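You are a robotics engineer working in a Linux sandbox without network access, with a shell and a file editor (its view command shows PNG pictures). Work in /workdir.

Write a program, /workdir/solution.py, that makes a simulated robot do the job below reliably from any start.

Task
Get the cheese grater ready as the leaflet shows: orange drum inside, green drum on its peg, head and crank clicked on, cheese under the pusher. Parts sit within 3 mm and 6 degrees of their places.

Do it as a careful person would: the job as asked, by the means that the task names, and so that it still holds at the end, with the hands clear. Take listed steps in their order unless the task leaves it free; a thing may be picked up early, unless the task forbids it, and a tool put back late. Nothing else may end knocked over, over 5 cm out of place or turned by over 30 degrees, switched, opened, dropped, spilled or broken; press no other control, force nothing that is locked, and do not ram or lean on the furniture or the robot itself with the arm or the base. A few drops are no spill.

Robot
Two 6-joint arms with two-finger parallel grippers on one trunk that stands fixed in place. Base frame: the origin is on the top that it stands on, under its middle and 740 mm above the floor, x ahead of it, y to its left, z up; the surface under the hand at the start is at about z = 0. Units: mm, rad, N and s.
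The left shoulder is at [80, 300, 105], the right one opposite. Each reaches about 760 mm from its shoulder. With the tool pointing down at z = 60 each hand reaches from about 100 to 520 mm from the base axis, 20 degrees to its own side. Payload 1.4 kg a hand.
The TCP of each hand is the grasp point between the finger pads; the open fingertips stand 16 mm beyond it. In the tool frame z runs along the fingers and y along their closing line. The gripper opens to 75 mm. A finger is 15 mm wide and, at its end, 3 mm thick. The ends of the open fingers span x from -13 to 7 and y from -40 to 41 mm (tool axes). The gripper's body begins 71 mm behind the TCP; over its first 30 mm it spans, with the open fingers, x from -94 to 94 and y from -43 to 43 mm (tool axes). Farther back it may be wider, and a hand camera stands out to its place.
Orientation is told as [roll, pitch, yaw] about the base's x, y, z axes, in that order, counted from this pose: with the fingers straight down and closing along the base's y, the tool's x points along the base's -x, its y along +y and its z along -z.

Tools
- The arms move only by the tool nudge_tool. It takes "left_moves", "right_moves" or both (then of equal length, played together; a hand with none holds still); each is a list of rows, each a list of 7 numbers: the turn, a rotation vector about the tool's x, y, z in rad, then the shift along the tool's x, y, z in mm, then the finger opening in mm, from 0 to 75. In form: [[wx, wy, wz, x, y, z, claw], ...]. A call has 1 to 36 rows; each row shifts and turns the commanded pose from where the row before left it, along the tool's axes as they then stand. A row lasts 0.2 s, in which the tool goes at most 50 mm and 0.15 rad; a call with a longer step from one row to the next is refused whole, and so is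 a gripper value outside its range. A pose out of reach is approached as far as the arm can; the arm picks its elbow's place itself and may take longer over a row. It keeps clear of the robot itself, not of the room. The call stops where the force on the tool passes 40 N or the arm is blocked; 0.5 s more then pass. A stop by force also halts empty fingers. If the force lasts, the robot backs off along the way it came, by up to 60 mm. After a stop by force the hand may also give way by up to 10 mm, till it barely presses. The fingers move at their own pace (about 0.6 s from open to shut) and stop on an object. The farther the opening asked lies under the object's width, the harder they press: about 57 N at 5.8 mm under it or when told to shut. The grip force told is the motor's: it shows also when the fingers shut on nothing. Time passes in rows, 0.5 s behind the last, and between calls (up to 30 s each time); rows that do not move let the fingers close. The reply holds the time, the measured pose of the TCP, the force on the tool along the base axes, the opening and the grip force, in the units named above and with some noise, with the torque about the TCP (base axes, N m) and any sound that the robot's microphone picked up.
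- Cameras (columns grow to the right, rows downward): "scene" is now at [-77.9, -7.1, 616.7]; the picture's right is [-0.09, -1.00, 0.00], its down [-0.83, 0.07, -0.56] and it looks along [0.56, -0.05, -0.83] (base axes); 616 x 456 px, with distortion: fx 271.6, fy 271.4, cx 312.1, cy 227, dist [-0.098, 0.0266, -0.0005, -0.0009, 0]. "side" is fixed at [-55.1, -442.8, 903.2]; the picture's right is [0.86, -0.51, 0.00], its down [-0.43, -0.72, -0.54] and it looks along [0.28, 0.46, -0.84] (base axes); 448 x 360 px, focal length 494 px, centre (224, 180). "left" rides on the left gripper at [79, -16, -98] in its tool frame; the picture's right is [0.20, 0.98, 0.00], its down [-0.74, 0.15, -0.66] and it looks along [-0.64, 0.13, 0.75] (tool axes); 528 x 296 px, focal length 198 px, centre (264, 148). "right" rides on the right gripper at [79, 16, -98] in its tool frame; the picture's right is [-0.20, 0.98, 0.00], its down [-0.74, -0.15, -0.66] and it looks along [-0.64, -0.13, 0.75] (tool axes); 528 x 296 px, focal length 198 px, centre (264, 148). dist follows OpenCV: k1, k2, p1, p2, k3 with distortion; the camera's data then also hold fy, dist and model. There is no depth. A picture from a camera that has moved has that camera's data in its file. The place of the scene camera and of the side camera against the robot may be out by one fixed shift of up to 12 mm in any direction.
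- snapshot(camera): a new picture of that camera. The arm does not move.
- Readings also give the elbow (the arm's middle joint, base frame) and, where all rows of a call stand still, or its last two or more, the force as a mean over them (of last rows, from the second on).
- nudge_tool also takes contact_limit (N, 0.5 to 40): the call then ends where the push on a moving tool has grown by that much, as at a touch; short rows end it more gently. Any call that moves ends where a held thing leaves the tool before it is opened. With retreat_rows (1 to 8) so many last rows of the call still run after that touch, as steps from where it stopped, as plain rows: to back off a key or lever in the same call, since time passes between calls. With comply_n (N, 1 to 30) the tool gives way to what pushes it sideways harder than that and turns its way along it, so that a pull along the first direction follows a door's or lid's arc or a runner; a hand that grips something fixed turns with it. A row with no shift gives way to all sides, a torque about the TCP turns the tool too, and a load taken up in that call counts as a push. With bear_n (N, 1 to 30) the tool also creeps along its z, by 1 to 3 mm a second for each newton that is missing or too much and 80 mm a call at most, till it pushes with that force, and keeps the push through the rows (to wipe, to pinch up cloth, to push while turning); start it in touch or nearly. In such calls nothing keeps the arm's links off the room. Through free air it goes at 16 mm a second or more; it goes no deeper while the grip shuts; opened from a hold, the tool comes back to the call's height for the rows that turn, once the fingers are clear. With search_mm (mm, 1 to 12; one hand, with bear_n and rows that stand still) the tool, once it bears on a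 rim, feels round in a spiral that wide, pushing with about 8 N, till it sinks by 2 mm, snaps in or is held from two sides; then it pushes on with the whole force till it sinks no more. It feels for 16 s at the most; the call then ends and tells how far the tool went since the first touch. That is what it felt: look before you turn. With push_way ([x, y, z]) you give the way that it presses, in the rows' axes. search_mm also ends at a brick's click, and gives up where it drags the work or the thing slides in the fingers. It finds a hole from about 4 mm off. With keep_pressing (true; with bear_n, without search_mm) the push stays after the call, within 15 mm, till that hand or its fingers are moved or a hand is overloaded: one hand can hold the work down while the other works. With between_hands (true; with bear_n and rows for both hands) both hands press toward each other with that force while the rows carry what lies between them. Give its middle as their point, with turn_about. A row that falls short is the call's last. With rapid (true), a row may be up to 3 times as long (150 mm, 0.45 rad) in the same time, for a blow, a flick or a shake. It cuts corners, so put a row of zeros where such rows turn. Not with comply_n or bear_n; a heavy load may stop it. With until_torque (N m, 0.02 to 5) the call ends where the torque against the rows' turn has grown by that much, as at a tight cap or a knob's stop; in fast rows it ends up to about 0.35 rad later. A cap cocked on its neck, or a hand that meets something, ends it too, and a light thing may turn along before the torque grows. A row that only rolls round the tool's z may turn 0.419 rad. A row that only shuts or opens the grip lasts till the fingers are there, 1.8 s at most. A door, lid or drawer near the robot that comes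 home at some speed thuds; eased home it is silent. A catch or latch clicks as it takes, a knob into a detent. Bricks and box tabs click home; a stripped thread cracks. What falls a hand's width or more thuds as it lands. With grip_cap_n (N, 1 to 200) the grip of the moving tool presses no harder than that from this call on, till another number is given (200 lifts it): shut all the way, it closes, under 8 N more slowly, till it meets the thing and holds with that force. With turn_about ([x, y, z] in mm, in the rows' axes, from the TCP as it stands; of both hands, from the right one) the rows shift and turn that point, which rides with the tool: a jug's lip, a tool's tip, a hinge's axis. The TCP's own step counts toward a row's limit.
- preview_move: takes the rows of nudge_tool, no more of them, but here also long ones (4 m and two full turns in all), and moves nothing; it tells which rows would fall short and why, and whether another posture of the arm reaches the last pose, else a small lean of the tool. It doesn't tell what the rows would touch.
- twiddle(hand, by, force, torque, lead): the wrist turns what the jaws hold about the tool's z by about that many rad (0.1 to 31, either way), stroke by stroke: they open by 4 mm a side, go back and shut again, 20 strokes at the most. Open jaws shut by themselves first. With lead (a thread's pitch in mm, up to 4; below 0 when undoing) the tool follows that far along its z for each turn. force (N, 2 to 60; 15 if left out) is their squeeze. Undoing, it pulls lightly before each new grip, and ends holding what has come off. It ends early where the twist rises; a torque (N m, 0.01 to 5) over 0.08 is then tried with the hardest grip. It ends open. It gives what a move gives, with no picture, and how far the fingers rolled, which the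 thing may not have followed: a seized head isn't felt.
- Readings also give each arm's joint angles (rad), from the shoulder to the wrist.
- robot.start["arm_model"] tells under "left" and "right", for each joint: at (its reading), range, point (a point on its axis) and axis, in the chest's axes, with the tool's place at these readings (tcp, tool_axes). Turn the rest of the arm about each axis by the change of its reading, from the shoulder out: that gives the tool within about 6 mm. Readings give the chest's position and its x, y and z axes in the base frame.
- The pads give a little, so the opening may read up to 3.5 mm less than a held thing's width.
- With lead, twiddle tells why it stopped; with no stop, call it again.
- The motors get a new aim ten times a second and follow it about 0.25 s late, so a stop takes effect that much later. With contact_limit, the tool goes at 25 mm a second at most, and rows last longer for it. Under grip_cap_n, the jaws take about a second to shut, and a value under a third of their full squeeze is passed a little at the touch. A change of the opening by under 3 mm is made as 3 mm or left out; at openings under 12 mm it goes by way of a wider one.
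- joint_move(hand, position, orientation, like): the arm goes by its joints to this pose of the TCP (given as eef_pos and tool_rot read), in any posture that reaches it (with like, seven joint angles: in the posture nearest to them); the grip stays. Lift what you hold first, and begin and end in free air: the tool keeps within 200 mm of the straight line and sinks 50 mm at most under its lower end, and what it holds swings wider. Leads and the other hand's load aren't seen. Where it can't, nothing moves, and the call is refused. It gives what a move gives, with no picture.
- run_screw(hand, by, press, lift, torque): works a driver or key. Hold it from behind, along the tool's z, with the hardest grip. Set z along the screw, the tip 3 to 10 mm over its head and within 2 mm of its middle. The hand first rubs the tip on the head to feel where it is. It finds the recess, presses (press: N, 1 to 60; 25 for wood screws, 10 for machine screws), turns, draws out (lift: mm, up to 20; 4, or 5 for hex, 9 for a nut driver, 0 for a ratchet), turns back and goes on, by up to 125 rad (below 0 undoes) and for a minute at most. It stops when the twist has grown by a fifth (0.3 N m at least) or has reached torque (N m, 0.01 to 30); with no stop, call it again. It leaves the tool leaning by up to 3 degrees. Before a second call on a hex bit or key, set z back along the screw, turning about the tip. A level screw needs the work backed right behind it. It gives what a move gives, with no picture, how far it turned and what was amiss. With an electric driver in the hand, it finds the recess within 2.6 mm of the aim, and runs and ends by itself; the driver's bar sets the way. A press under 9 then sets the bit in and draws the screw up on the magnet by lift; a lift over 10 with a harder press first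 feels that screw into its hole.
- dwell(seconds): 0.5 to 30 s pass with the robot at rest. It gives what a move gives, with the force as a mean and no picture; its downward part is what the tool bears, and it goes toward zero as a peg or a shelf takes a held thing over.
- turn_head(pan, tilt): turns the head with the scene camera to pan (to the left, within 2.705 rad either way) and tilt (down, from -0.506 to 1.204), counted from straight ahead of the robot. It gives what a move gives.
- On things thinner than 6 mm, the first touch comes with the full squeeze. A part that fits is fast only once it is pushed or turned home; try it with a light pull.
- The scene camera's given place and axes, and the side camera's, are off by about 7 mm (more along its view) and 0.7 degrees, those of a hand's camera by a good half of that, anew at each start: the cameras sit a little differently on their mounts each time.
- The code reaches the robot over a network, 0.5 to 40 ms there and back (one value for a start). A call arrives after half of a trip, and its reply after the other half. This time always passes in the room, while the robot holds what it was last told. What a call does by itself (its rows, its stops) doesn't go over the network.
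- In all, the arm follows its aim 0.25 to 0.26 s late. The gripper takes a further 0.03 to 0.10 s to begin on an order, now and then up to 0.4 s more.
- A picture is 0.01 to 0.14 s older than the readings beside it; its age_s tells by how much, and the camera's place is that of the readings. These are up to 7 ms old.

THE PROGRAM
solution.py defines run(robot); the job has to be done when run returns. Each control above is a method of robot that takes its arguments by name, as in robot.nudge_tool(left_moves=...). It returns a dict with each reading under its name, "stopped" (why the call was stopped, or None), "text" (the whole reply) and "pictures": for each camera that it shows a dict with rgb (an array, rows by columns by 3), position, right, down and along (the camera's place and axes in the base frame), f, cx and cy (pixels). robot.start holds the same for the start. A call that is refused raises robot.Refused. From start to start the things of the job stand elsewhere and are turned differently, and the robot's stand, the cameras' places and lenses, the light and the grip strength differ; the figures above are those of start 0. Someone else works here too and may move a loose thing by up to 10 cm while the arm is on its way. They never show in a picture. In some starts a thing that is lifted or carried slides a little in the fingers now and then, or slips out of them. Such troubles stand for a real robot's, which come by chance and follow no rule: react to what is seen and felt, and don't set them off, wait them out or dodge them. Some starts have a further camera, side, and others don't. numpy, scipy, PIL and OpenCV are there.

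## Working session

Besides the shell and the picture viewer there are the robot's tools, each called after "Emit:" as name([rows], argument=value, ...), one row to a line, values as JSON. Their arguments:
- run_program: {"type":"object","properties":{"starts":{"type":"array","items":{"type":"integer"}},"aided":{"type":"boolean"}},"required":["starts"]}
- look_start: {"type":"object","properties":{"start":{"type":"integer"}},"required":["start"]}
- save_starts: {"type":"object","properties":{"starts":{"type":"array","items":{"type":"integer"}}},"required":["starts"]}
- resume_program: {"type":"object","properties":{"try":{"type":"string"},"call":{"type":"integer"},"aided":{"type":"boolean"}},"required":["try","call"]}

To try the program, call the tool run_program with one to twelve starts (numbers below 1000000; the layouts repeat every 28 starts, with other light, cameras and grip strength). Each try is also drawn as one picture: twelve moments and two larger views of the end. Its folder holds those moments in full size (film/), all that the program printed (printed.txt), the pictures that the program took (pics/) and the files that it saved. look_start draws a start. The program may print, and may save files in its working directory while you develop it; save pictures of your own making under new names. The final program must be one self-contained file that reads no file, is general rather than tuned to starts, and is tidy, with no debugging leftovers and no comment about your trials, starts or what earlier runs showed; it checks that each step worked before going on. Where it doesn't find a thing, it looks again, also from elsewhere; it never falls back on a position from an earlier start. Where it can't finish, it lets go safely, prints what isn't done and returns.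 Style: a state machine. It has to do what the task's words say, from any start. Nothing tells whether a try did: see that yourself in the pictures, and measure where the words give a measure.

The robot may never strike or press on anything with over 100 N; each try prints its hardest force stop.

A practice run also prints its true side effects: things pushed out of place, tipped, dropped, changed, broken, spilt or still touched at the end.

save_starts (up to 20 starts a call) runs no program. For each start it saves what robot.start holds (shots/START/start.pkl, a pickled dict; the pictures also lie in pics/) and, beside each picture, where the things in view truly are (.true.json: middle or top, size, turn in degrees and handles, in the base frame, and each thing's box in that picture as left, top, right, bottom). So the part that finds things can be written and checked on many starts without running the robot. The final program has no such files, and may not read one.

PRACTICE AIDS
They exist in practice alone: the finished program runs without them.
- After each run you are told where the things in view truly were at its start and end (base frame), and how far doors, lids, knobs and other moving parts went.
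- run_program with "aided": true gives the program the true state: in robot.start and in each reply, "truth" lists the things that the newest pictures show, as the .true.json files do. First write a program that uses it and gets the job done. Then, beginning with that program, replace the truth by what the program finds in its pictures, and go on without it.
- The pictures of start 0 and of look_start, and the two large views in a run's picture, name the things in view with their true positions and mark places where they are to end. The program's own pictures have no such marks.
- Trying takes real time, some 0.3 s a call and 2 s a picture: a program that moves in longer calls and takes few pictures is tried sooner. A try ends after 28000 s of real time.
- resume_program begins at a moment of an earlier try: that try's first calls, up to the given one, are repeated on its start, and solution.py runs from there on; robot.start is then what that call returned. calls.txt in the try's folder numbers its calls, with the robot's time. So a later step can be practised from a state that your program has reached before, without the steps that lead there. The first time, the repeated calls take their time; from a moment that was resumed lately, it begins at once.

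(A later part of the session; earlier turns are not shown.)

View /workdir/dev/all0.png

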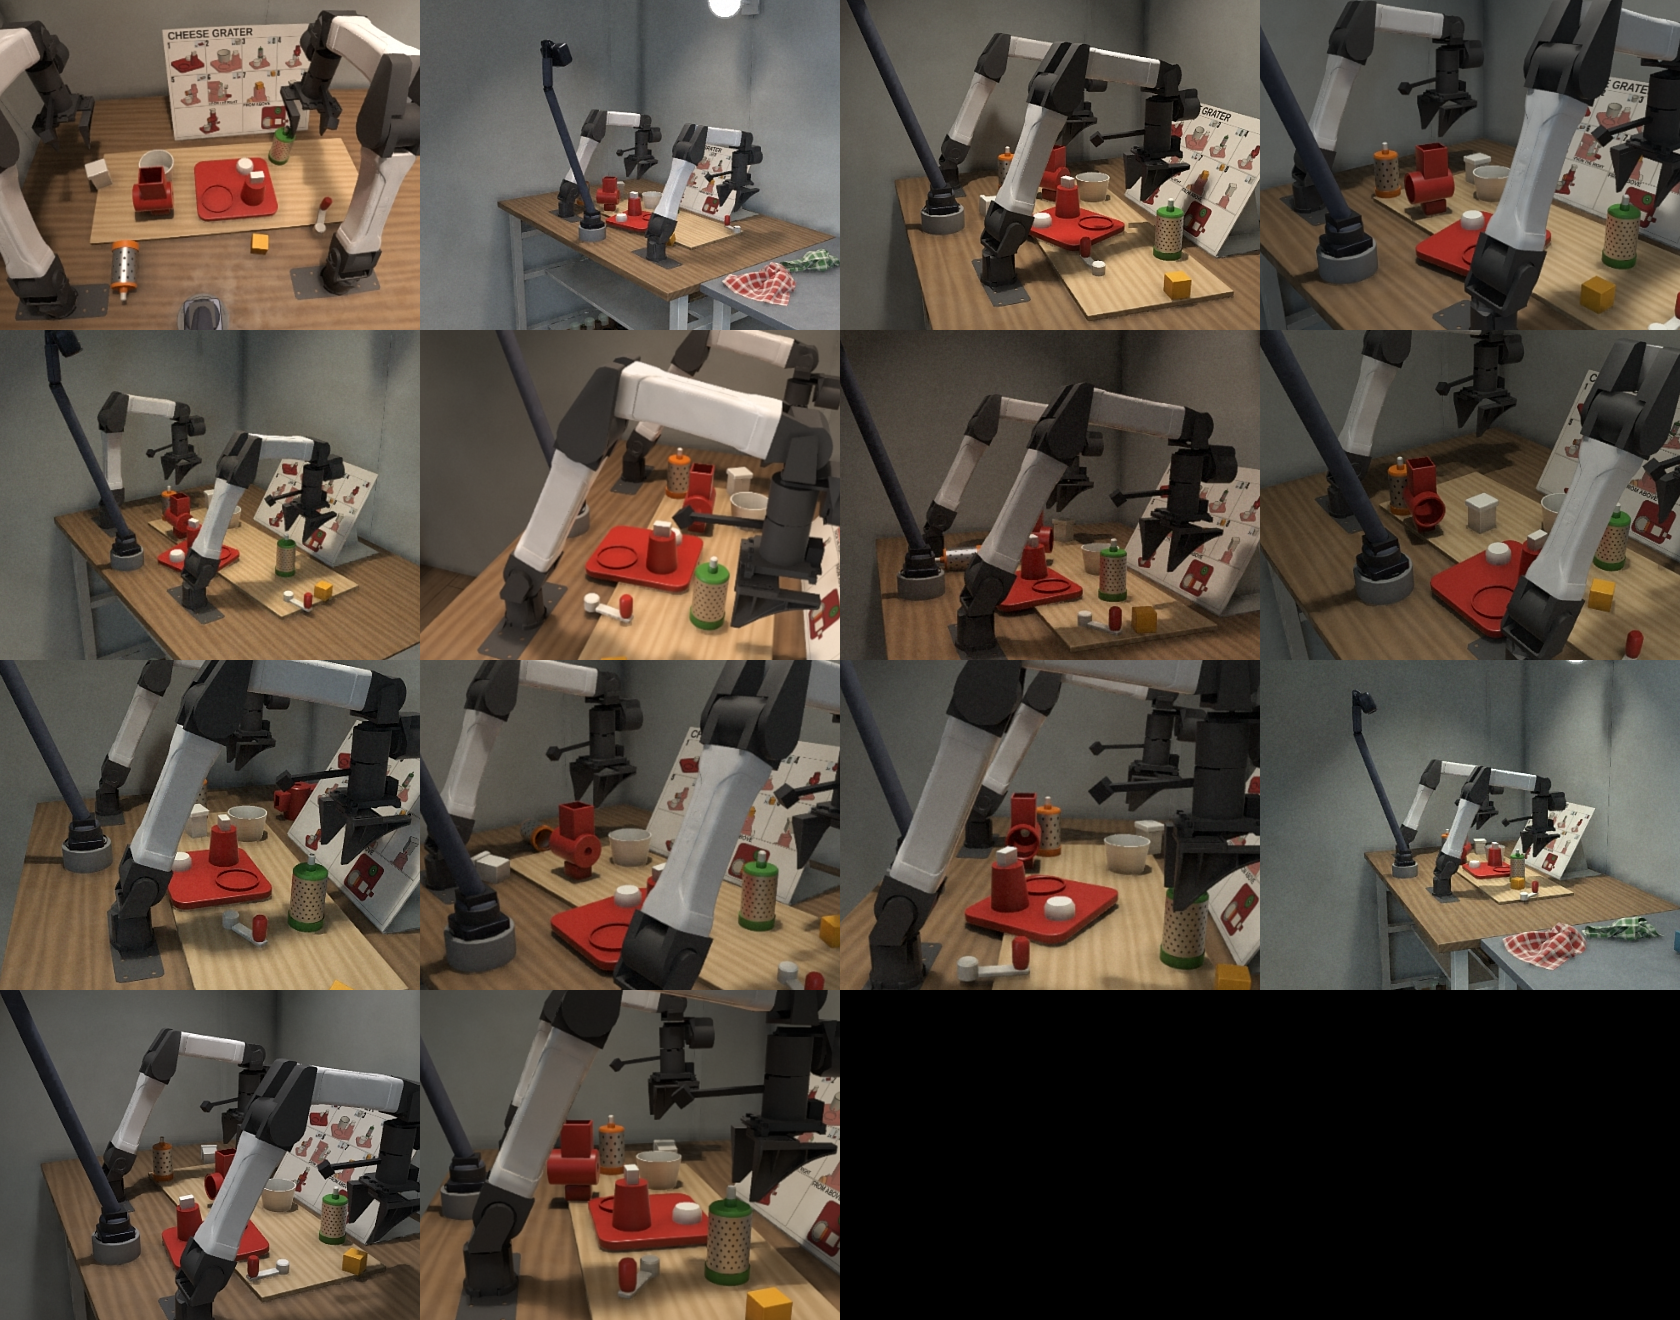

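```bash
cd /workdir && python3 -c "
import pickle,numpy as np,json,glob
np.set_printoptions(precision=2,suppress=True)
names=set()
for s in range(28):
    d=pickle.load(open(f'shots/{s}/start.pkl','rb'))
    p=d['pictures']['scene']
    print(s,p['position'],p['along'],p['f'],p.get('model'),d.get('head pan, tilt'),d['left_eef_pos'],d['right_eef_pos'], (d['pictures']['side']['position'],d['pictures']['side']['f']) if 'side' in d['pictures'] else None)
    for f in glob.glob(f'shots/{s}/pics/*.true.json'):
        for t in json.load(open(f))['things']: names.add(t['name'])
print(names)
"; cat shots/1/pics/000_scene.true.json | python3 -c "
import json,sys
for t in json.load(sys.stdin)['things'][10:]: print(t)"
```

```text
0 [-77.9  -7.1 616.7] [ 0.56 -0.05 -0.83] 271.6 radial [-0.087, 0.977] [399.0, 294.5, 125.6] [397.5, -295.1, 126.1] (array([ -55.1, -442.8,  903.2]), 494.5)
1 [-1006.1 -1639.8   676.9] [ 0.58  0.78 -0.23] 554.4 radial None [399.3, 294.6, 128.5] [397.8, -294.6, 123.7] (array([-390.7, -688.2,  995.1]), 494.5)
2 [ -150.6 -1231.8   506.9] [ 0.32  0.9  -0.3 ] 554.4 radial None [398.2, 294.8, 116.7] [387.3, -220.3, 122.1] (array([ -403.8, -1336.3,  1058.2]), 494.5)
3 [-313.5 -708.5  444.3] [ 0.61  0.71 -0.36] 506.0 radial None [397.5, 295.5, 126.3] [396.5, -295.2, 128.6] (array([  45.4,   60.9, 1034. ]), 332.9)
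4 [ -555.6 -1409.    786.7] [ 0.48  0.79 -0.38] 554.4 radial None [306.3, 295.6, 130.1] [397.7, -295.0, 122.7] (array([-120.8, -725.7,  719.9]), 422.4)
5 [ 404.2 -824.4  537.4] [-0.26  0.83 -0.49] 474.8 radial None [398.8, 294.4, 116.3] [398.3, -295.0, 121.2] (array([-163.4,  357.2,  839.2]), 453.0)
6 [  -95.7 -1166.6   386.6] [ 0.31  0.93 -0.19] 554.4 radial None [398.6, 295.0, 122.7] [399.1, -295.3, 117.6] (array([-134. ,  441.6,  846.4]), 447.8)
7 [-298.7 -666.   547.9] [ 0.52  0.7  -0.49] 512.3 radial None [397.9, 294.4, 126.0] [399.3, -294.3, 123.3] (array([ -388.9, -1270.4,  1077. ]), 494.5)
8 [  17.8 -954.1  458.2] [ 0.24  0.88 -0.41] 490.7 radial None [399.1, 295.1, 117.5] [396.2, -294.9, 122.9] (array([-124.6, -743.7, 1213.2]), 474.1)
9 [-266.8 -685.6  412.7] [ 0.61  0.73 -0.31] 546.9 radial None [397.4, 295.7, 121.1] [398.9, -294.8, 126.1] (array([-265.9, -958.3, 1422. ]), 494.5)
10 [ 291.8 -902.9  361.7] [-0.04  0.96 -0.27] 554.4 radial None [399.2, 294.3, 112.1] [396.9, -295.8, 131.0] (array([-210.8,  464.6,  797.9]), 494.5)
11 [ -470.4 -2065.4   565.3] [ 0.33  0.92 -0.19] 554.4 radial None [397.5, 294.4, 126.0] [394.5, -295.7, 126.1] (array([-115.4,  303.6,  878.2]), 447.7)
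12 [ -197.1 -1025.3   564.6] [ 0.36  0.87 -0.34] 554.4 radial None [397.9, 295.0, 116.8] [398.5, -294.9, 120.9] (array([ -388. , -1057.8,  1219.8]), 494.5)
13 [ 150.7 -961.2  344.5] [ 0.14  0.95 -0.28] 554.4 radial None [391.8, 294.7, 120.7] [397.6, -294.9, 123.2] (array([ 253.4, -949.4, 1091.7]), 494.5)
14 [ -17.2  -80.8 1022.3] [ 0.27  0.07 -0.96] 447.8 radial None [396.0, 294.7, 115.8] [397.5, -294.3, 121.6] (array([-342. , -821.5, 1440.2]), 494.5)
15 [ 373.8 -891.9  401.7] [-0.17  0.92 -0.35] 554.4 radial None [397.4, 295.3, 127.9] [400.4, -294.7, 107.5] (array([  35. , -197.9, 1058.4]), 415.3)
16 [ 369.  -848.3  523.3] [-0.1   0.87 -0.48] 469.2 radial None [398.1, 295.0, 125.2] [395.7, -294.6, 128.3] (array([-140. ,  362.9,  920.6]), 391.4)
17 [ 375.5 -799.3  444.1] [-0.09  0.88 -0.46] 554.4 radial None [396.9, 294.9, 120.9] [394.4, -295.5, 126.4] (array([-44.3,  52.6, 999.1]), 467.6)
18 [ 335.6 -818.6  502.7] [-0.1   0.88 -0.46] 485.2 radial None [397.4, 294.8, 115.5] [397.7, -295.0, 120.6] (array([  66.7,  107.2, 1002.2]), 385.0)
19 [ 471.6 -944.2  485.2] [-0.31  0.84 -0.44] 473.6 radial None [397.7, 294.6, 126.1] [198.3, -527.6, 123.8] (array([-725.3, -938.1, 1296.5]), 494.5)
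20 [  338.  -1162.    583.3] [-0.12  0.91 -0.39] 554.4 radial None [396.5, 295.0, 136.5] [398.6, -294.8, 120.7] (array([ -72.6, -365.5, 1327.4]), 494.5)
21 [-645.1 -769.7  541.2] [ 0.71  0.64 -0.3 ] 554.4 radial None [397.7, 295.6, 120.0] [400.1, -294.9, 125.0] (array([-223.6, -569.8, 1194.7]), 494.5)
22 [ -589.1 -1308.1   509.3] [ 0.52  0.83 -0.2 ] 554.4 radial None [398.3, 294.5, 115.4] [398.1, -295.3, 120.1] (array([-131.5, -616.4, 1188.6]), 494.5)
23 [  459.2 -1172.5   664. ] [-0.18  0.88 -0.44] 554.4 radial None [397.1, 294.4, 116.4] [398.9, -294.8, 120.9] (array([-113.3,  367.1,  885.3]), 494.5)
24 [ 384.3 -967.3  561.3] [-0.18  0.83 -0.53] 473.9 radial None [391.8, 294.4, 119.8] [397.7, -294.4, 121.5] (array([ -920.2, -1911.8,   765.3]), 494.5)
25 [-552.5 -880.7  429. ] [ 0.69  0.7  -0.21] 554.4 radial None [388.9, 219.7, 129.0] [397.9, -294.8, 128.1] (array([ -528.1, -1103.8,  1096.5]), 494.5)
26 [ -168.4 -1173.1   445.1] [ 0.39  0.88 -0.25] 554.4 radial None [400.2, 294.3, 108.6] [399.0, -294.9, 122.2] (array([ 576.5, -489.9,  927.3]), 372.6)
27 [ -885.3 -1184.6   509.4] [ 0.74  0.64 -0.22] 554.4 radial None [397.4, 294.0, 115.9] [399.4, -294.6, 121.0] (array([   91. , -1054.1,  1467.3]), 494.5)
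{'short beech board', 'catch cup', 'grater stand', 'red napkin', 'grater head', 'cheese grater leaflet', 'cheddar cube', 'green napkin', 'food pusher', 'grater crank', 'long beech board', 'coarse drum', 'fine drum'}
{'name': 'long beech board', 'centre': [305.0, 75.0, -154.0], 'size': [900.0, 350.0, 12.0], 'yaw': -90.0, 'tilt': 0, 'foot_top_z': [-160.0, -148.0], 'box': [368, 330, 388, 343]}
{'name': 'green napkin', 'centre': [423.0, -660.0, 17.0], 'corners': [[303.0, -644.0, 13.0], [508.0, -719.0, 3.0], [509.0, -613.0, 7.0], [324.0, -587.0, 1.0]], 'top_z': 55.0, 'own_corners': [[508.0, -719.0, 3.0], [439.0, -671.0, 1.0], [324.0, -587.0, 1.0], [425.0, -709.0, 40.0]], 'lies_open': 0.19, 'box': [460, 288, 523, 312]}
{'name': 'red napkin', 'centre': [179.0, -669.0, 19.0], 'corners': [[76.0, -602.0, 9.0], [120.0, -793.0, 1.0], [281.0, -680.0, 7.0], [156.0, -545.0, 1.0]], 'top_z': 64.0, 'own_corners': [[229.0, -734.0, 1.0], [243.0, -616.0, 2.0], [156.0, -545.0, 1.0], [120.0, -793.0, 1.0]], 'lies_open': 0.32, 'box': [402, 302, 476, 346]}
```

Emit:
look_start(start=20)

```text
clock: 0.0
left_eef_pos: [396.5, 295.0, 136.5]
left_tool_rot: [-0.009, 0.014, 0.002]
left_ft_force: [0.4, -0.1, 0.2]
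left_ft_torque: [-0.01, -0.01, 0.0]
left_grip_width: 75.0
left_finger_force: 0.0
left_joint angles: [0.009, 0.447, 0.0, 1.232, 1.477, 1.562, 0.01]
left_elbow: [194.0, 299.0, 343.1]
right_eef_pos: [398.6, -294.8, 120.7]
right_tool_rot: [0.012, 0.023, -0.002]
right_ft_force: [0.3, -0.1, 0.2]
right_ft_torque: [0.01, -0.02, -0.01]
right_grip_width: 75.0
right_finger_force: 0.0
right_joint angles: [0.009, 0.456, 0.0, 1.285, 1.424, 1.559, 0.01]
right_elbow: [196.0, -299.0, 342.0]
chest position: [-0.1, -0.1, 105.1]
chest axes: [[1.0, 0.0, 0.0], [0.0, 1.0, 0.0], [0.0, 0.0, 1.0]]
pictures: runs/003_start20/pics/000_scene.png, runs/003_start20/pics/000_right.png, runs/003_start20/pics/000_left.png, runs/003_start20/pics/000_side.png
```

```bash
cd /workdir && python3 -c "
from PIL import Image
W=Image.new('RGB',(616+528,456+360))
W.paste(Image.open('runs/003_start20/pics/000_scene.png'),(0,0))
W.paste(Image.open('runs/003_start20/pics/000_side.png'),(0,456))
W.paste(Image.open('runs/003_start20/pics/000_left.png'),(616,0))
W.paste(Image.open('runs/003_start20/pics/000_right.png'),(616,300))
W.save('dev/v.png')
im=Image.open('shots/0/pics/000_scene.png').crop((250,55,420,190)).resize((1020,810),Image.BICUBIC); im.save('dev/v2.png')
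"
```

```text
(no output)
```

View /workdir/dev/v.png

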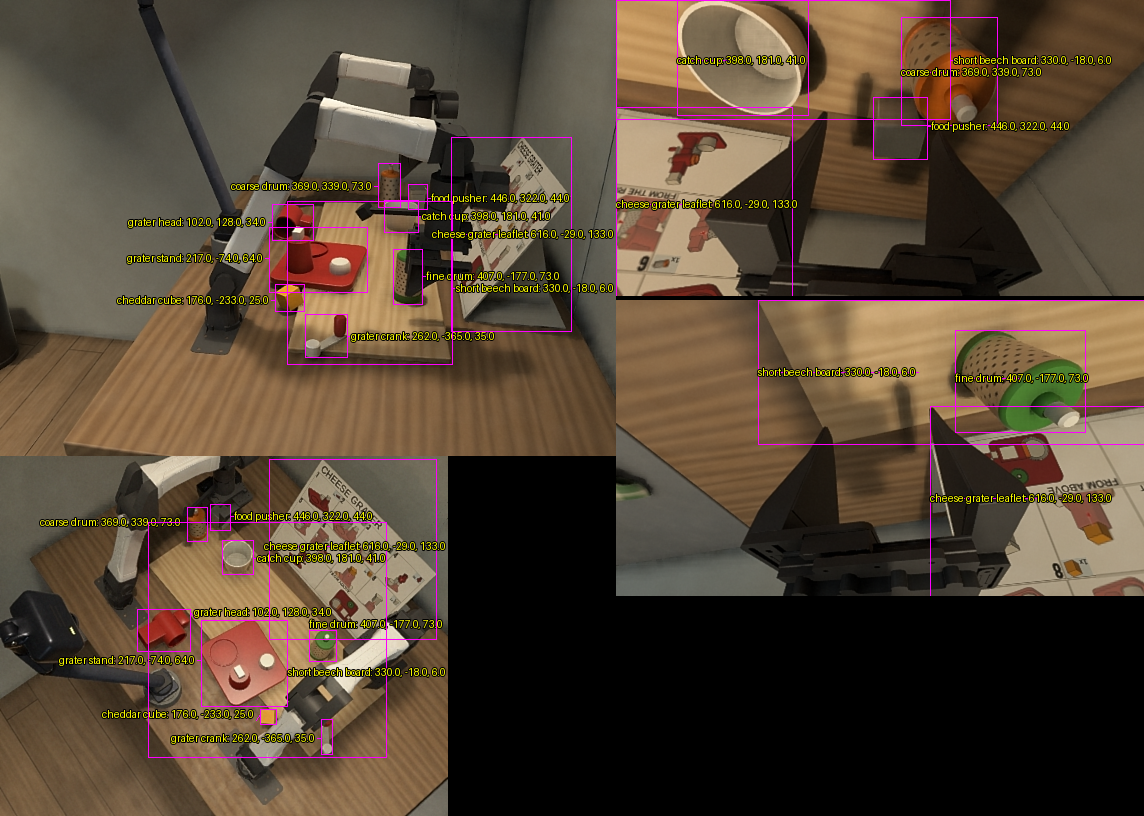

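View /workdir/dev/v2.png

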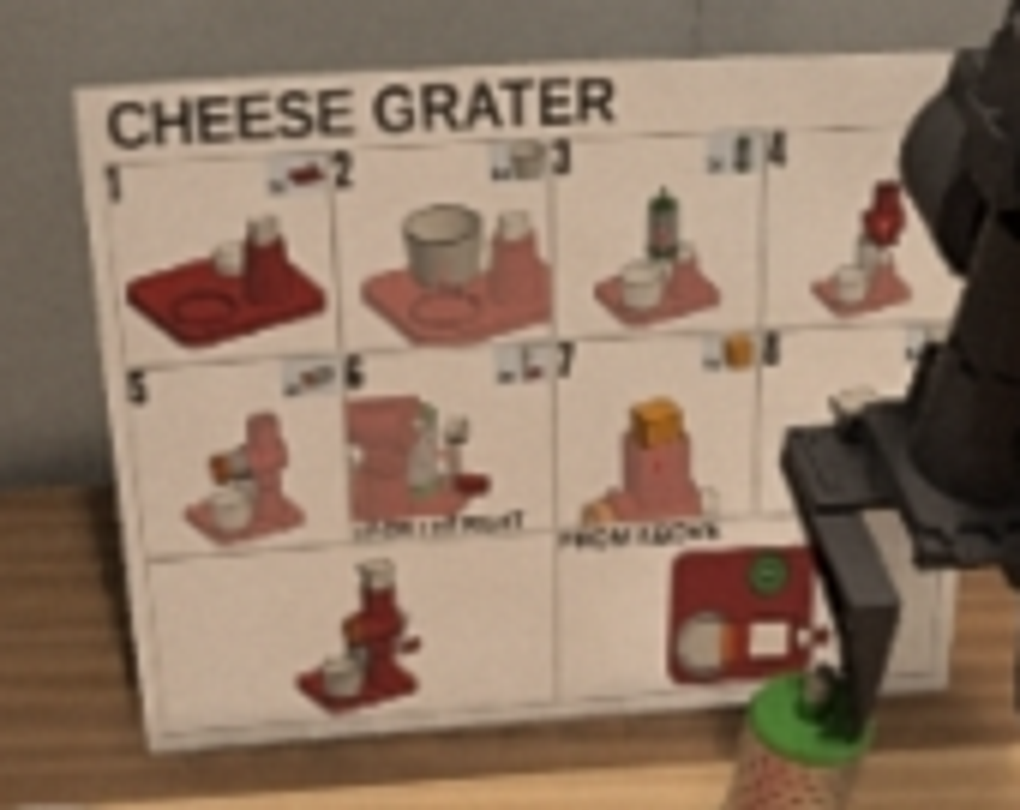

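```bash
cd /workdir && mkdir -p src && cat > src/kin.py <<'E'
import math
import time

import cv2
import numpy as np
from scipy.spatial.transform import Rotation

# ---------------------------------------------------------------- geometry

X, Y, Z = np.eye(3)
HANDS = ("left", "right")
TOOL_DOWN = np.diag([-1.0, 1.0, -1.0])


def unit(v):
    v = np.asarray(v, float)
    return v / (np.linalg.norm(v) + 1e-12)


def rot(vector):
    return cv2.Rodrigues(np.asarray(vector, float))[0]


def rotvec(matrix):
    return Rotation.from_matrix(matrix).as_rotvec()


def pose(rotation=None, position=(0, 0, 0)):
    T = np.eye(4)
    if rotation is not None:
        T[:3, :3] = rotation
    T[:3, 3] = position
    return T


def shift(x, y, z):
    return pose(None, (x, y, z))


def inv(T):
    return pose(T[:3, :3].T, -T[:3, :3].T @ T[:3, 3])


def apply(T, points):
    return np.asarray(points, float) @ T[:3, :3].T + T[:3, 3]


def frame(z, y):
    """Rotation whose z axis is z and whose y axis is as near y as can be."""
    z = unit(z)
    x = unit(np.cross(y, z))
    return np.column_stack([x, np.cross(z, x), z])


def wrap(angle):
    return (angle + math.pi) % (2 * math.pi) - math.pi
E
cat > dev/armfit.py <<'E'
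import sys; sys.path.insert(0,'src')
from kin import *
import pickle
np.set_printoptions(precision=2,suppress=True,linewidth=150)
for s in [0,1,2,19,25]:
  d=pickle.load(open(f'shots/{s}/start.pkl','rb'))
  for h in HANDS:
    m=d['arm_model'][h]
    q=np.array([0,0,0,np.pi/2,np.pi/2,np.pi/2,0])
    T=np.eye(4);P=[];A=[]
    for i in range(7):
        a=np.array(m['axis'][i]);p=np.array(m['point'][i])
        P.append(apply(T,p));A.append(T[:3,:3]@a)
        if i==2: continue
        R=rot(unit(a)*(q[i]-m['at'][i])); T=T@pose(R,p-R@p)
    print(s,h,np.array(P).ravel(),apply(T,m['tcp']), d['chest position'])
    if s==0: print(np.array(A),T[:3,:3]@np.array(m['tool_axes']).T)
E
python3 dev/armfit.py
```

```text
0 left [ 60.   300.   -40.9   80.   299.99   0.    80.   299.99   0.    79.98 299.93 264.01 324.99 299.96 324.06 364.5  300.02 250.08 325.   299.95 214.75] [281.05 299.96  83.79] [-0.1, 0.1, 104.9]
[[ 0.  0. -1.]
 [ 0.  1.  0.]
 [ 0.  0.  0.]
 [ 0.  1.  0.]
 [ 0.  1.  0.]
 [ 1. -0.  0.]
 [-0. -0.  1.]] [[-1.  0.  0.]
 [-0.  1.  0.]
 [-0.  0. -1.]]
0 right [  60.   -300.    -40.9    80.   -299.96    0.     80.   -299.96    0.     79.93 -299.94  264.05  324.98 -300.01  324.01  364.51 -300.01  250.05
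  325.01 -300.02  214.7 ] [ 280.98 -299.96   83.69] [-0.1, 0.1, 104.9]
[[ 0.  0.  1.]
 [ 0.  1.  0.]
 [ 0.  0.  0.]
 [ 0.  1.  0.]
 [ 0.  1. -0.]
 [-1.  0. -0.]
 [ 0.  0. -1.]] [[-1.  0.  0.]
 [ 0.  1.  0.]
 [-0. -0. -1.]]
1 left [ 60.   300.   -40.9   80.   299.99   0.    80.   299.99   0.    79.97 299.95 264.01 325.   300.01 324.03 364.51 299.99 250.04 325.01 300.05 214.72] [280.98 300.    83.69] [0.0, 0.1, 105.0]
1 right [  60.   -300.    -40.9    80.   -299.97    0.     80.   -299.97    0.     79.99 -299.96  264.07  324.94 -299.96  324.01  364.46 -300.    250.04
  324.96 -299.96  214.8 ] [ 280.97 -299.99   83.71] [0.0, 0.1, 105.0]
2 left [ 60.   300.   -40.9   80.   299.98   0.    80.   299.98   0.    80.   300.   263.99 324.99 299.99 324.   364.49 299.94 250.07 325.03 300.04 214.7 ] [281.04 299.98  83.68] [-0.0, 0.0, 105.1]
2 right [  60.   -300.    -40.9    80.02 -300.02    0.     80.02 -300.02    0.     79.99 -299.98  264.05  324.98 -300.03  324.02  364.46 -300.04  250.05
  325.04 -299.99  214.68] [ 280.99 -300.04   83.75] [-0.0, 0.0, 105.1]
19 left [ 60.   300.   -40.9   80.   299.98   0.    80.   299.98   0.    80.03 300.01 264.02 324.96 299.99 324.02 364.47 300.04 250.04 324.96 299.96 214.71] [280.94 300.    83.73] [-0.1, 0.1, 104.9]
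19 right [  60.   -300.    -40.9    79.99 -299.97    0.     79.99 -299.97    0.     79.97 -299.93  264.04  324.99 -299.97  324.1   364.47 -300.02  250.06
  325.01 -299.99  214.79] [ 281.   -299.99   83.75] [-0.1, 0.1, 104.9]
25 left [ 60.   300.   -40.9   80.02 300.01   0.    80.02 300.01   0.    80.03 299.97 264.01 325.02 300.02 324.02 364.51 300.02 250.05 324.98 300.04 214.72] [281.01 299.98  83.76] [-0.0, 0.1, 104.9]
25 right [  60.   -300.    -40.9    80.   -299.99    0.     80.   -299.99    0.     80.01 -299.94  264.    324.94 -299.96  324.03  364.53 -300.02  250.09
  324.96 -299.97  214.72] [ 280.98 -300.03   83.8 ] [-0.0, 0.1, 104.9]
```

```bash
cd /workdir && cat >> src/kin.py <<'E'


# ---------------------------------------------------------------- arm kinematics

SIDE = {"left": 1.0, "right": -1.0}
UPPER_ARM, FOREARM, FOREARM_BEND = 264.0, math.hypot(245, 60), math.atan2(60, 245)
WRIST_LINK, TCP_FROM_WRIST = 74.0, np.array([44.0, 0.0, 166.3])
JOINT_LOW = {h: np.array([-3.019 if s > 0 else -2.583, -1.535, 0.30, -1.535, -1.535, -2.059]) for h, s in SIDE.items()}
JOINT_HIGH = {h: np.array([2.583 if s > 0 else 3.019, 2.059, 3.054, 1.535, 1.535, 2.059]) for h, s in SIDE.items()}


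def joints_from_reading(hand, angles):
    s = SIDE[hand]
    return np.array([-s * angles[0], angles[1], angles[3], angles[4], s * (angles[5] - math.pi / 2), s * angles[6]])


def link_frames(hand, q):
    """Frames of turret, upper arm, forearm, wrist link, wrist housing and tool."""
    turret = pose(rot(Z * q[0]), (60, 300 * SIDE[hand], 105))
    upper = turret @ pose(rot(Y * q[1]), (20, 0, 0))
    fore = upper @ pose(rot(Y * (q[2] - math.pi / 2)), (0, 0, UPPER_ARM))
    link = fore @ pose(rot(Y * (q[3] - math.pi / 2)), (245, 0, 60))
    housing = link @ pose(rot(X * q[4]), (0, 0, -WRIST_LINK))
    tool = housing @ pose(rot(Z * q[5]) @ TOOL_DOWN) @ pose(None, TCP_FROM_WRIST)
    return turret, upper, fore, link, housing, tool


def forward(hand, q):
    return link_frames(hand, q)[-1]


def inverse(hand, T):
    """Joint angles for a tool pose and their least distance from a joint's end (negative: out of reach)."""
    R = T[:3, :3]
    wrist = T[:3, 3] - R @ TCP_FROM_WRIST - (60, 300 * SIDE[hand], 105)
    best = None
    for way in (1, -1):
        yaw = math.atan2(way * wrist[1], way * wrist[0])
        M = rot(-Z * yaw) @ R @ TOOL_DOWN
        lean, pitch, roll = math.asin(max(-1, min(1, -M[1, 2]))), math.atan2(M[0, 2], M[2, 2]), math.atan2(M[1, 0], M[1, 1])
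        r = way * math.hypot(wrist[0], wrist[1]) - 20 + WRIST_LINK * math.sin(pitch)
        z = wrist[2] + WRIST_LINK * math.cos(pitch)
        c = (r * r + z * z - UPPER_ARM ** 2 - FOREARM ** 2) / (2 * UPPER_ARM * FOREARM)
        bend = math.acos(max(-1, min(1, c)))
        shoulder = math.atan2(r, z) - math.atan2(FOREARM * math.sin(bend), UPPER_ARM + FOREARM * math.cos(bend))
        elbow = bend + FOREARM_BEND
        q = np.array([yaw, shoulder, elbow, wrap(pitch + math.pi - shoulder - elbow), lean, roll])
        room = min((q - JOINT_LOW[hand]).min(), (JOINT_HIGH[hand] - q).min()) - max(0, abs(c) - 1)
        if best is None or room > best[1]:
            best = q, room
        if room > 0:
            break
    return best
E
cat > src/probe1.py <<'E'

import pickle
CAM={h:pose(np.column_stack([unit([0.2*s,0.98,0]),unit([-0.74,0.15*s,-0.66]),unit([-0.64,0.13*s,0.75])]),(79,-16*s,-98)) for h,s in SIDE.items()}
def rpy(T): return Rotation.from_matrix(T[:3,:3]@TOOL_DOWN).as_euler('xyz')
def run(robot):
    log=[robot.start]
    print({k:v for k,v in robot.start.items() if k not in('pictures','arm_model','text')})
    print([m for m in dir(robot) if not m.startswith('_')])
    def call(name,**kw):
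        t=time.time()
        try: r=getattr(robot,name)(**kw)
        except robot.Refused as e:
            print('REFUSED',name,kw,e); return None
        print('>>',name,kw,'real %.2f'%(time.time()-t),list(r['pictures']) if r.get('pictures') else None); print(r['text']); log.append(r); return r
    call('nudge_tool',right_moves=[[0,0,0,0,0,-40,75]],left_moves=[[0,0,0,0,0,-40,75]])
    call('nudge_tool',right_moves=[[0,0,0,0,0,0,75]])
    call('nudge_tool',right_moves=[[0,0,0,0,0,0,75]])
    call('preview_move',right_moves=[[0,0,0,0,0,-60,75]])
    call('joint_move',hand='right',position=[430,-260,300],orientation=[0,-0.7,0.3])
    call('snapshot',camera='right')
    call('snapshot',camera='scene')
    call('snapshot',camera='side')
    pickle.dump(log,open('log.pkl','wb'))
E
cat src/kin.py src/probe1.py > solution.py
```

```text
(no output)
```

Emit:
run_program(starts=[0], aided=true)

```text
start 0: the program ran to its end; ended at 3 s after 8 calls; force stops 0; side effects: none; picture: runs/004_start0/film.png
truly, at the start (base frame, mm): grater stand middle [312.0, -101.0, 66.0], turned -89.0 degrees; catch cup middle [372.0, 94.0, 41.0], turned -171.0 degrees; coarse drum middle [111.0, 163.0, 28.0], turned -92.0 degrees; fine drum middle [411.0, -242.0, 73.0], turned -91.0 degrees; cheddar cube middle [153.0, -139.0, 18.0], turned -12.0 degrees; food pusher middle [365.0, 246.0, 44.0], turned 110.0 degrees; grater head middle [270.0, 95.0, 83.0], turned -89.0 degrees; grater crank middle [204.0, -303.0, 35.0], turned -27.0 degrees; short beech board middle [332.0, -101.0, 6.0], turned -89.0 degrees; cheese grater leaflet middle [613.0, -153.0, 133.0], turned -88.0 degrees
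truly, at the end (base frame, mm): grater stand middle [312.0, -101.0, 66.0], turned -89.0 degrees; catch cup middle [372.0, 94.0, 41.0], turned -171.0 degrees; coarse drum middle [111.0, 163.0, 28.0], turned -92.0 degrees; fine drum middle [411.0, -242.0, 73.0], turned -91.0 degrees; cheddar cube middle [153.0, -139.0, 18.0], turned -12.0 degrees; food pusher middle [365.0, 246.0, 44.0], turned 110.0 degrees; grater head middle [270.0, 95.0, 83.0], turned -89.0 degrees; grater crank middle [204.0, -303.0, 35.0], turned -27.0 degrees; cheese grater leaflet middle [613.0, -153.0, 133.0], turned -88.0 degrees; short beech board middle [332.0, -101.0, 6.0], turned -89.0 degrees
t_elbow: [192.9, -298.9, 342.9]
right joints allow a turn about the tool's z of: [2.094, -2.094]
chest position: [-0.1, 0.1, 104.9]
chest axes: [[1.0, 0.0, 0.0], [0.0, 1.0, 0.0], [0.0, 0.0, 1.0]]
head pan, tilt: [-0.087, 0.977]
>> nudge_tool {'right_moves': [[0, 0, 0, 0, 0, 0, 75]]} real 0.47 None
clock: 2.2
left_eef_pos: [398.6, 294.9, 151.7]
left_tool_rot: [-0.012, -0.007, 0.001]
left_ft_force: [-3.1, -0.5, -1.7]
left_mean force: [-2.98, -0.04, -1.86]
left_ft_torque: [0.02, -0.03, 0.03]
left_grip_width: 75.0
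left_finger_force: 0.1
left_joint angles: [0.009, 0.445, 0.0, 1.171, 1.518, 1.559, 0.01]
left_elbow: [194.0, 299.0, 343.1]
right_eef_pos: [397.5, -295.2, 151.3]
right_tool_rot: [0.009, -0.002, -0.005]
right_ft_force: [-0.2, 0.1, 0.0]
right_mean force: [0.18, 0.14, -0.25]
right_ft_torque: [-0.01, 0.01, 0.02]
right_grip_width: 75.0
right_finger_force: 0.1
right_joint angles: [0.009, 0.443, 0.0, 1.175, 1.52, 1.562, 0.014]
right_elbow: [192.9, -298.9, 342.9]
right joints allow a turn about the tool's z of: [2.094, -2.094]
chest position: [-0.1, 0.1, 104.9]
chest axes: [[1.0, 0.0, 0.0], [0.0, 1.0, 0.0], [0.0, 0.0, 1.0]]
head pan, tilt: [-0.087, 0.977]
>> preview_move {'right_moves': [[0, 0, 0, 0, 0, -60, 75]]} real 0.10 None
right hand would fall short: row 1 (row 1: joint 4 at its end (1 is at the shoulder); short by 59.0 mm and 0.0 rad; no clear posture reaches the last pose from here; it does with the tool turned by [0.0, -0.262, 0.0] rad about the base axes)
>> joint_move {'hand': 'right', 'position': [430, -260, 300], 'orientation': [0, -0.7, 0.3]} real 0.86 None
clock: 3.2
left_eef_pos: [398.7, 294.8, 151.7]
left_tool_rot: [-0.012, -0.007, 0.001]
left_ft_force: [-2.1, -0.4, -0.9]
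left_ft_torque: [-0.01, -0.04, 0.05]
left_grip_width: 75.0
left_finger_force: 0.1
left_joint angles: [0.009, 0.445, 0.0, 1.171, 1.518, 1.559, 0.01]
left_elbow: [194.0, 299.0, 343.1]
right_eef_pos: [427.5, -261.9, 302.0]
right_tool_rot: [-0.006, -0.703, 0.29]
right_ft_force: [-4.3, -0.9, -4.7]
right_ft_torque: [0.02, -0.06, 0.03]
right_grip_width: 75.0
right_finger_force: 0.0
right_joint angles: [0.061, 0.093, 0.0, 1.1, 1.258, 1.428, -0.176]
right_elbow: [103.9, -297.0, 368.1]
chest position: [-0.1, 0.1, 104.9]
chest axes: [[1.0, 0.0, 0.0], [0.0, 1.0, 0.0], [0.0, 0.0, 1.0]]
head pan, tilt: [-0.087, 0.977]
>> snapshot {'camera': 'right'} real 0.47 ['right']
taken
>> snapshot {'camera': 'scene'} real 0.69 ['scene']
taken
>> snapshot {'camera': 'side'} real 0.37 ['side']
taken
```

```bash
cd /workdir; ls -R runs/004_start0 | head -40; cat runs/004_start0/calls.txt; head -c 1500 runs/004_start0/printed.txt; echo; grep -E "^>>|right_eef|right_tool" runs/004_start0/printed.txt | cut -c1-200|tail -n +2; python3 -c "
import pickle
L=pickle.load(open('runs/004_start0/log.pkl','rb'))
for r in L[1:]: print(list(r.keys())[:40], len(r.get('truth') or []))
print(L[-3]['truth'])
print({k:v for k,v in L[-3]['pictures']['right'].items() if k!='rgb'})
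"
```

```text
runs/004_start0:
calls.txt
film
film.png
log.pkl
pics
printed.txt
solution.py

runs/004_start0/film:
00_0s.png
01_0s.png
02_0s.png
03_3s.png
04_3s.png
05_3s.png
06_3s.png
07_3s.png
08_3s.png
09_3s.png
10_3s.png
11_3s.png

runs/004_start0/pics:
000_left.json
000_left.png
000_right.json
000_right.png
000_scene.json
000_scene.png
000_side.json
000_side.png
006_right.json
006_right.png
007_scene.json
007_scene.png
008_side.json
008_side.png
1 0.8 s nudge_tool
2 1.5 s nudge_tool
3 2.2 s nudge_tool
4 2.3 s preview_move
5 3.2 s joint_move
6 3.3 s snapshot
7 3.3 s snapshot
8 3.4 s snapshot
{'stopped': None, 'clock': 0.0, 'left_eef_pos': [399.0, 294.5, 125.6], 'left_tool_rot': [-0.01, 0.005, 0.002], 'left_ft_force': [-0.1, 0.4, 0.0], 'left_ft_torque': [-0.01, -0.02, -0.01], 'left_grip_width': 75.0, 'left_finger_force': 0.1, 'left_joint angles': [0.009, 0.442, 0.0, 1.283, 1.422, 1.56, 0.01], 'left_elbow': [193.3, 299.0, 344.1], 'right_eef_pos': [397.5, -295.1, 126.1], 'right_tool_rot': [0.009, 0.011, -0.005], 'right_ft_force': [-0.7, 0.1, 0.2], 'right_ft_torque': [-0.01, 0.0, -0.01], 'right_grip_width': 75.0, 'right_finger_force': 0.1, 'right_joint angles': [0.007, 0.442, 0.0, 1.281, 1.429, 1.562, 0.014], 'right_elbow': [193.0, -299.0, 344.0], 'chest position': [-0.1, 0.1, 104.9], 'chest axes': [[1.0, 0.0, 0.0], [0.0, 1.0, 0.0], [0.0, 0.0, 1.0]], 'head pan, tilt': [-0.087, 0.977], 'truth': [{'name': 'grater stand', 'centre': [312.0, -101.0, 66.0], 'size': [200.0, 180.0, 108.0], 'yaw': -89.0, 'tilt': 0, 'foot_top_z': [12.0, 120.0]}, {'name': 'catch cup', 'centre': [372.0, 94.0, 41.0], 'size': [88.0, 86.0, 58.0], 'yaw': -171.0, 'tilt': 0, 'foot_top_z': [12.0, 70.0]}, {'name': 'coarse drum', 'centre': [111.0, 163.0, 28.0], 'size': [58.0, 58.0, 121.0], 'yaw': -92.0, 'tilt':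 91, 'foot_top_z': [-12.0, 67.0]}, {'name': 'fine drum', 'centre': [411.0, -242.0, 73.0], 'size': [58.0, 58.0, 121.0], 'yaw': -91.0, 'tilt': 0, 'foot_top_z': [12.0, 133.0]}, {'name': 'cheddar cube', 'centre': [153.0, -139.0, 18.0], 'size': [36.0, 36.0, 36.0], 'yaw': -12.0, 'tilt': 90, 'foot_top_z':
>> nudge_tool {'right_moves': [[0, 0, 0, 0, 0, -40, 75]], 'left_moves': [[0, 0, 0, 0, 0, -40, 75]]} real 0.58 None
right_eef_pos: [397.7, -295.2, 151.4]
right_tool_rot: [0.011, -0.003, -0.007]
>> nudge_tool {'right_moves': [[0, 0, 0, 0, 0, 0, 75]]} real 0.49 None
right_eef_pos: [397.5, -295.2, 151.3]
right_tool_rot: [0.009, -0.002, -0.005]
>> nudge_tool {'right_moves': [[0, 0, 0, 0, 0, 0, 75]]} real 0.47 None
right_eef_pos: [397.5, -295.2, 151.3]
right_tool_rot: [0.009, -0.002, -0.005]
>> preview_move {'right_moves': [[0, 0, 0, 0, 0, -60, 75]]} real 0.10 None
>> joint_move {'hand': 'right', 'position': [430, -260, 300], 'orientation': [0, -0.7, 0.3]} real 0.86 None
right_eef_pos: [427.5, -261.9, 302.0]
right_tool_rot: [-0.006, -0.703, 0.29]
>> snapshot {'camera': 'right'} real 0.47 ['right']
>> snapshot {'camera': 'scene'} real 0.69 ['scene']
>> snapshot {'camera': 'side'} real 0.37 ['side']
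['stopped', 'text', 'clock', 'left_eef_pos', 'left_tool_rot', 'left_ft_force', 'left_ft_torque', 'left_grip_width', 'left_finger_force', 'left_joint angles', 'left_elbow', 'left hand out of reach, approached as far as the arm can', 'right_eef_pos', 'right_tool_rot', 'right_ft_force', 'right_ft_torque', 'right_grip_width', 'right_finger_force', 'right_joint angles', 'right_elbow', 'right hand out of reach, approached as far as the arm can', "left joints allow a turn about the tool's z of", "right joints allow a turn about the tool's z of", 'chest position', 'chest axes', 'head pan, tilt', 'truth', 'pictures'] 10
['stopped', 'text', 'clock', 'left_eef_pos', 'left_tool_rot', 'left_ft_force', 'left_mean force', 'left_ft_torque', 'left_grip_width', 'left_finger_force', 'left_joint angles', 'left_elbow', 'right_eef_pos', 'right_tool_rot', 'right_ft_force', 'right_mean force', 'right_ft_torque', 'right_grip_width', 'right_finger_force', 'right_joint angles', 'right_elbow', "right joints allow a turn about the tool's z of", 'chest position', 'chest axes', 'head pan, tilt', 'truth', 'pictures'] 10
['stopped', 'text', 'clock', 'left_eef_pos', 'left_tool_rot', 'left_ft_force', 'left_mean force', 'left_ft_torque', 'left_grip_width', 'left_finger_force', 'left_joint angles', 'left_elbow', 'right_eef_pos', 'right_tool_rot', 'right_ft_force', 'right_mean force', 'right_ft_torque', 'right_grip_width', 'right_finger_force', 'right_joint angles', 'right_elbow', "right joints allow a turn about the tool's z of", 'chest position', 'chest axes', 'head pan, tilt', 'truth', 'pictures'] 10
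['stopped', 'text', 'right hand would fall short', 'truth', 'pictures'] 10
['stopped', 'text', 'clock', 'left_eef_pos', 'left_tool_rot', 'left_ft_force', 'left_ft_torque', 'left_grip_width', 'left_finger_force', 'left_joint angles', 'left_elbow', 'right_eef_pos', 'right_tool_rot', 'right_ft_force', 'right_ft_torque', 'right_grip_width', 'right_finger_force', 'right_joint angles', 'right_elbow', 'chest position', 'chest axes', 'head pan, tilt', 'truth', 'pictures'] 10
['stopped', 'text', 'taken', 'truth', 'pictures'] 10
['stopped', 'text', 'taken', 'truth', 'pictures'] 10
['stopped', 'text', 'taken', 'truth', 'pictures'] 10
[{'name': 'grater stand', 'centre': [312.0, -101.0, 66.0], 'size': [200.0, 180.0, 108.0], 'yaw': -89.0, 'tilt': 0, 'foot_top_z': [12.0, 120.0]}, {'name': 'catch cup', 'centre': [372.0, 94.0, 41.0], 'size': [88.0, 86.0, 58.0], 'yaw': -171.0, 'tilt': 0, 'foot_top_z': [12.0, 70.0]}, {'name': 'coarse drum', 'centre': [111.0, 163.0, 28.0], 'size': [58.0, 58.0, 121.0], 'yaw': -92.0, 'tilt': 91, 'foot_top_z': [-12.0, 67.0]}, {'name': 'fine drum', 'centre': [411.0, -242.0, 73.0], 'size': [58.0, 58.0, 121.0], 'yaw': -91.0, 'tilt': 0, 'foot_top_z': [12.0, 133.0]}, {'name': 'cheddar cube', 'centre': [153.0, -139.0, 18.0], 'size': [36.0, 36.0, 36.0], 'yaw': -12.0, 'tilt': 90, 'foot_top_z': [0.0, 36.0]}, {'name': 'food pusher', 'centre': [365.0, 246.0, 44.0], 'size': [52.0, 46.0, 64.0], 'yaw': 110.0, 'tilt': 0, 'foot_top_z': [12.0, 76.0]}, {'name': 'grater head', 'centre': [270.0, 95.0, 83.0], 'size': [86.0, 64.0, 141.0], 'yaw': -89.0, 'tilt': 0, 'foot_top_z': [12.0, 153.0]}, {'name': 'grater crank', 'centre': [204.0, -303.0, 35.0], 'size': [89.0, 26.0, 46.0], 'yaw': -27.0, 'tilt': 0, 'foot_top_z': [12.0, 58.0]}, {'name': 'cheese grater leaflet', 'centre': [613.0,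 -153.0, 133.0], 'size': [420.0, 193.0, 265.0], 'yaw': -88.0, 'tilt': 0, 'foot_top_z': [0.0, 265.0]}, {'name': 'short beech board', 'centre': [332.0, -101.0, 6.0], 'size': [720.0, 280.0, 12.0], 'yaw': -89.0, 'tilt': 0, 'foot_top_z': [0.0, 12.0]}]
{'position': array([ 306.6, -280.9,  324. ]), 'right': array([-0.1276,  0.9835,  0.1281]), 'down': array([ 0.1795, -0.1041,  0.9783]), 'along': array([ 0.9755,  0.1478, -0.1633]), 'f': 197.5, 'cx': 264.0, 'cy': 148.0, 'age_s': 0.024}
```

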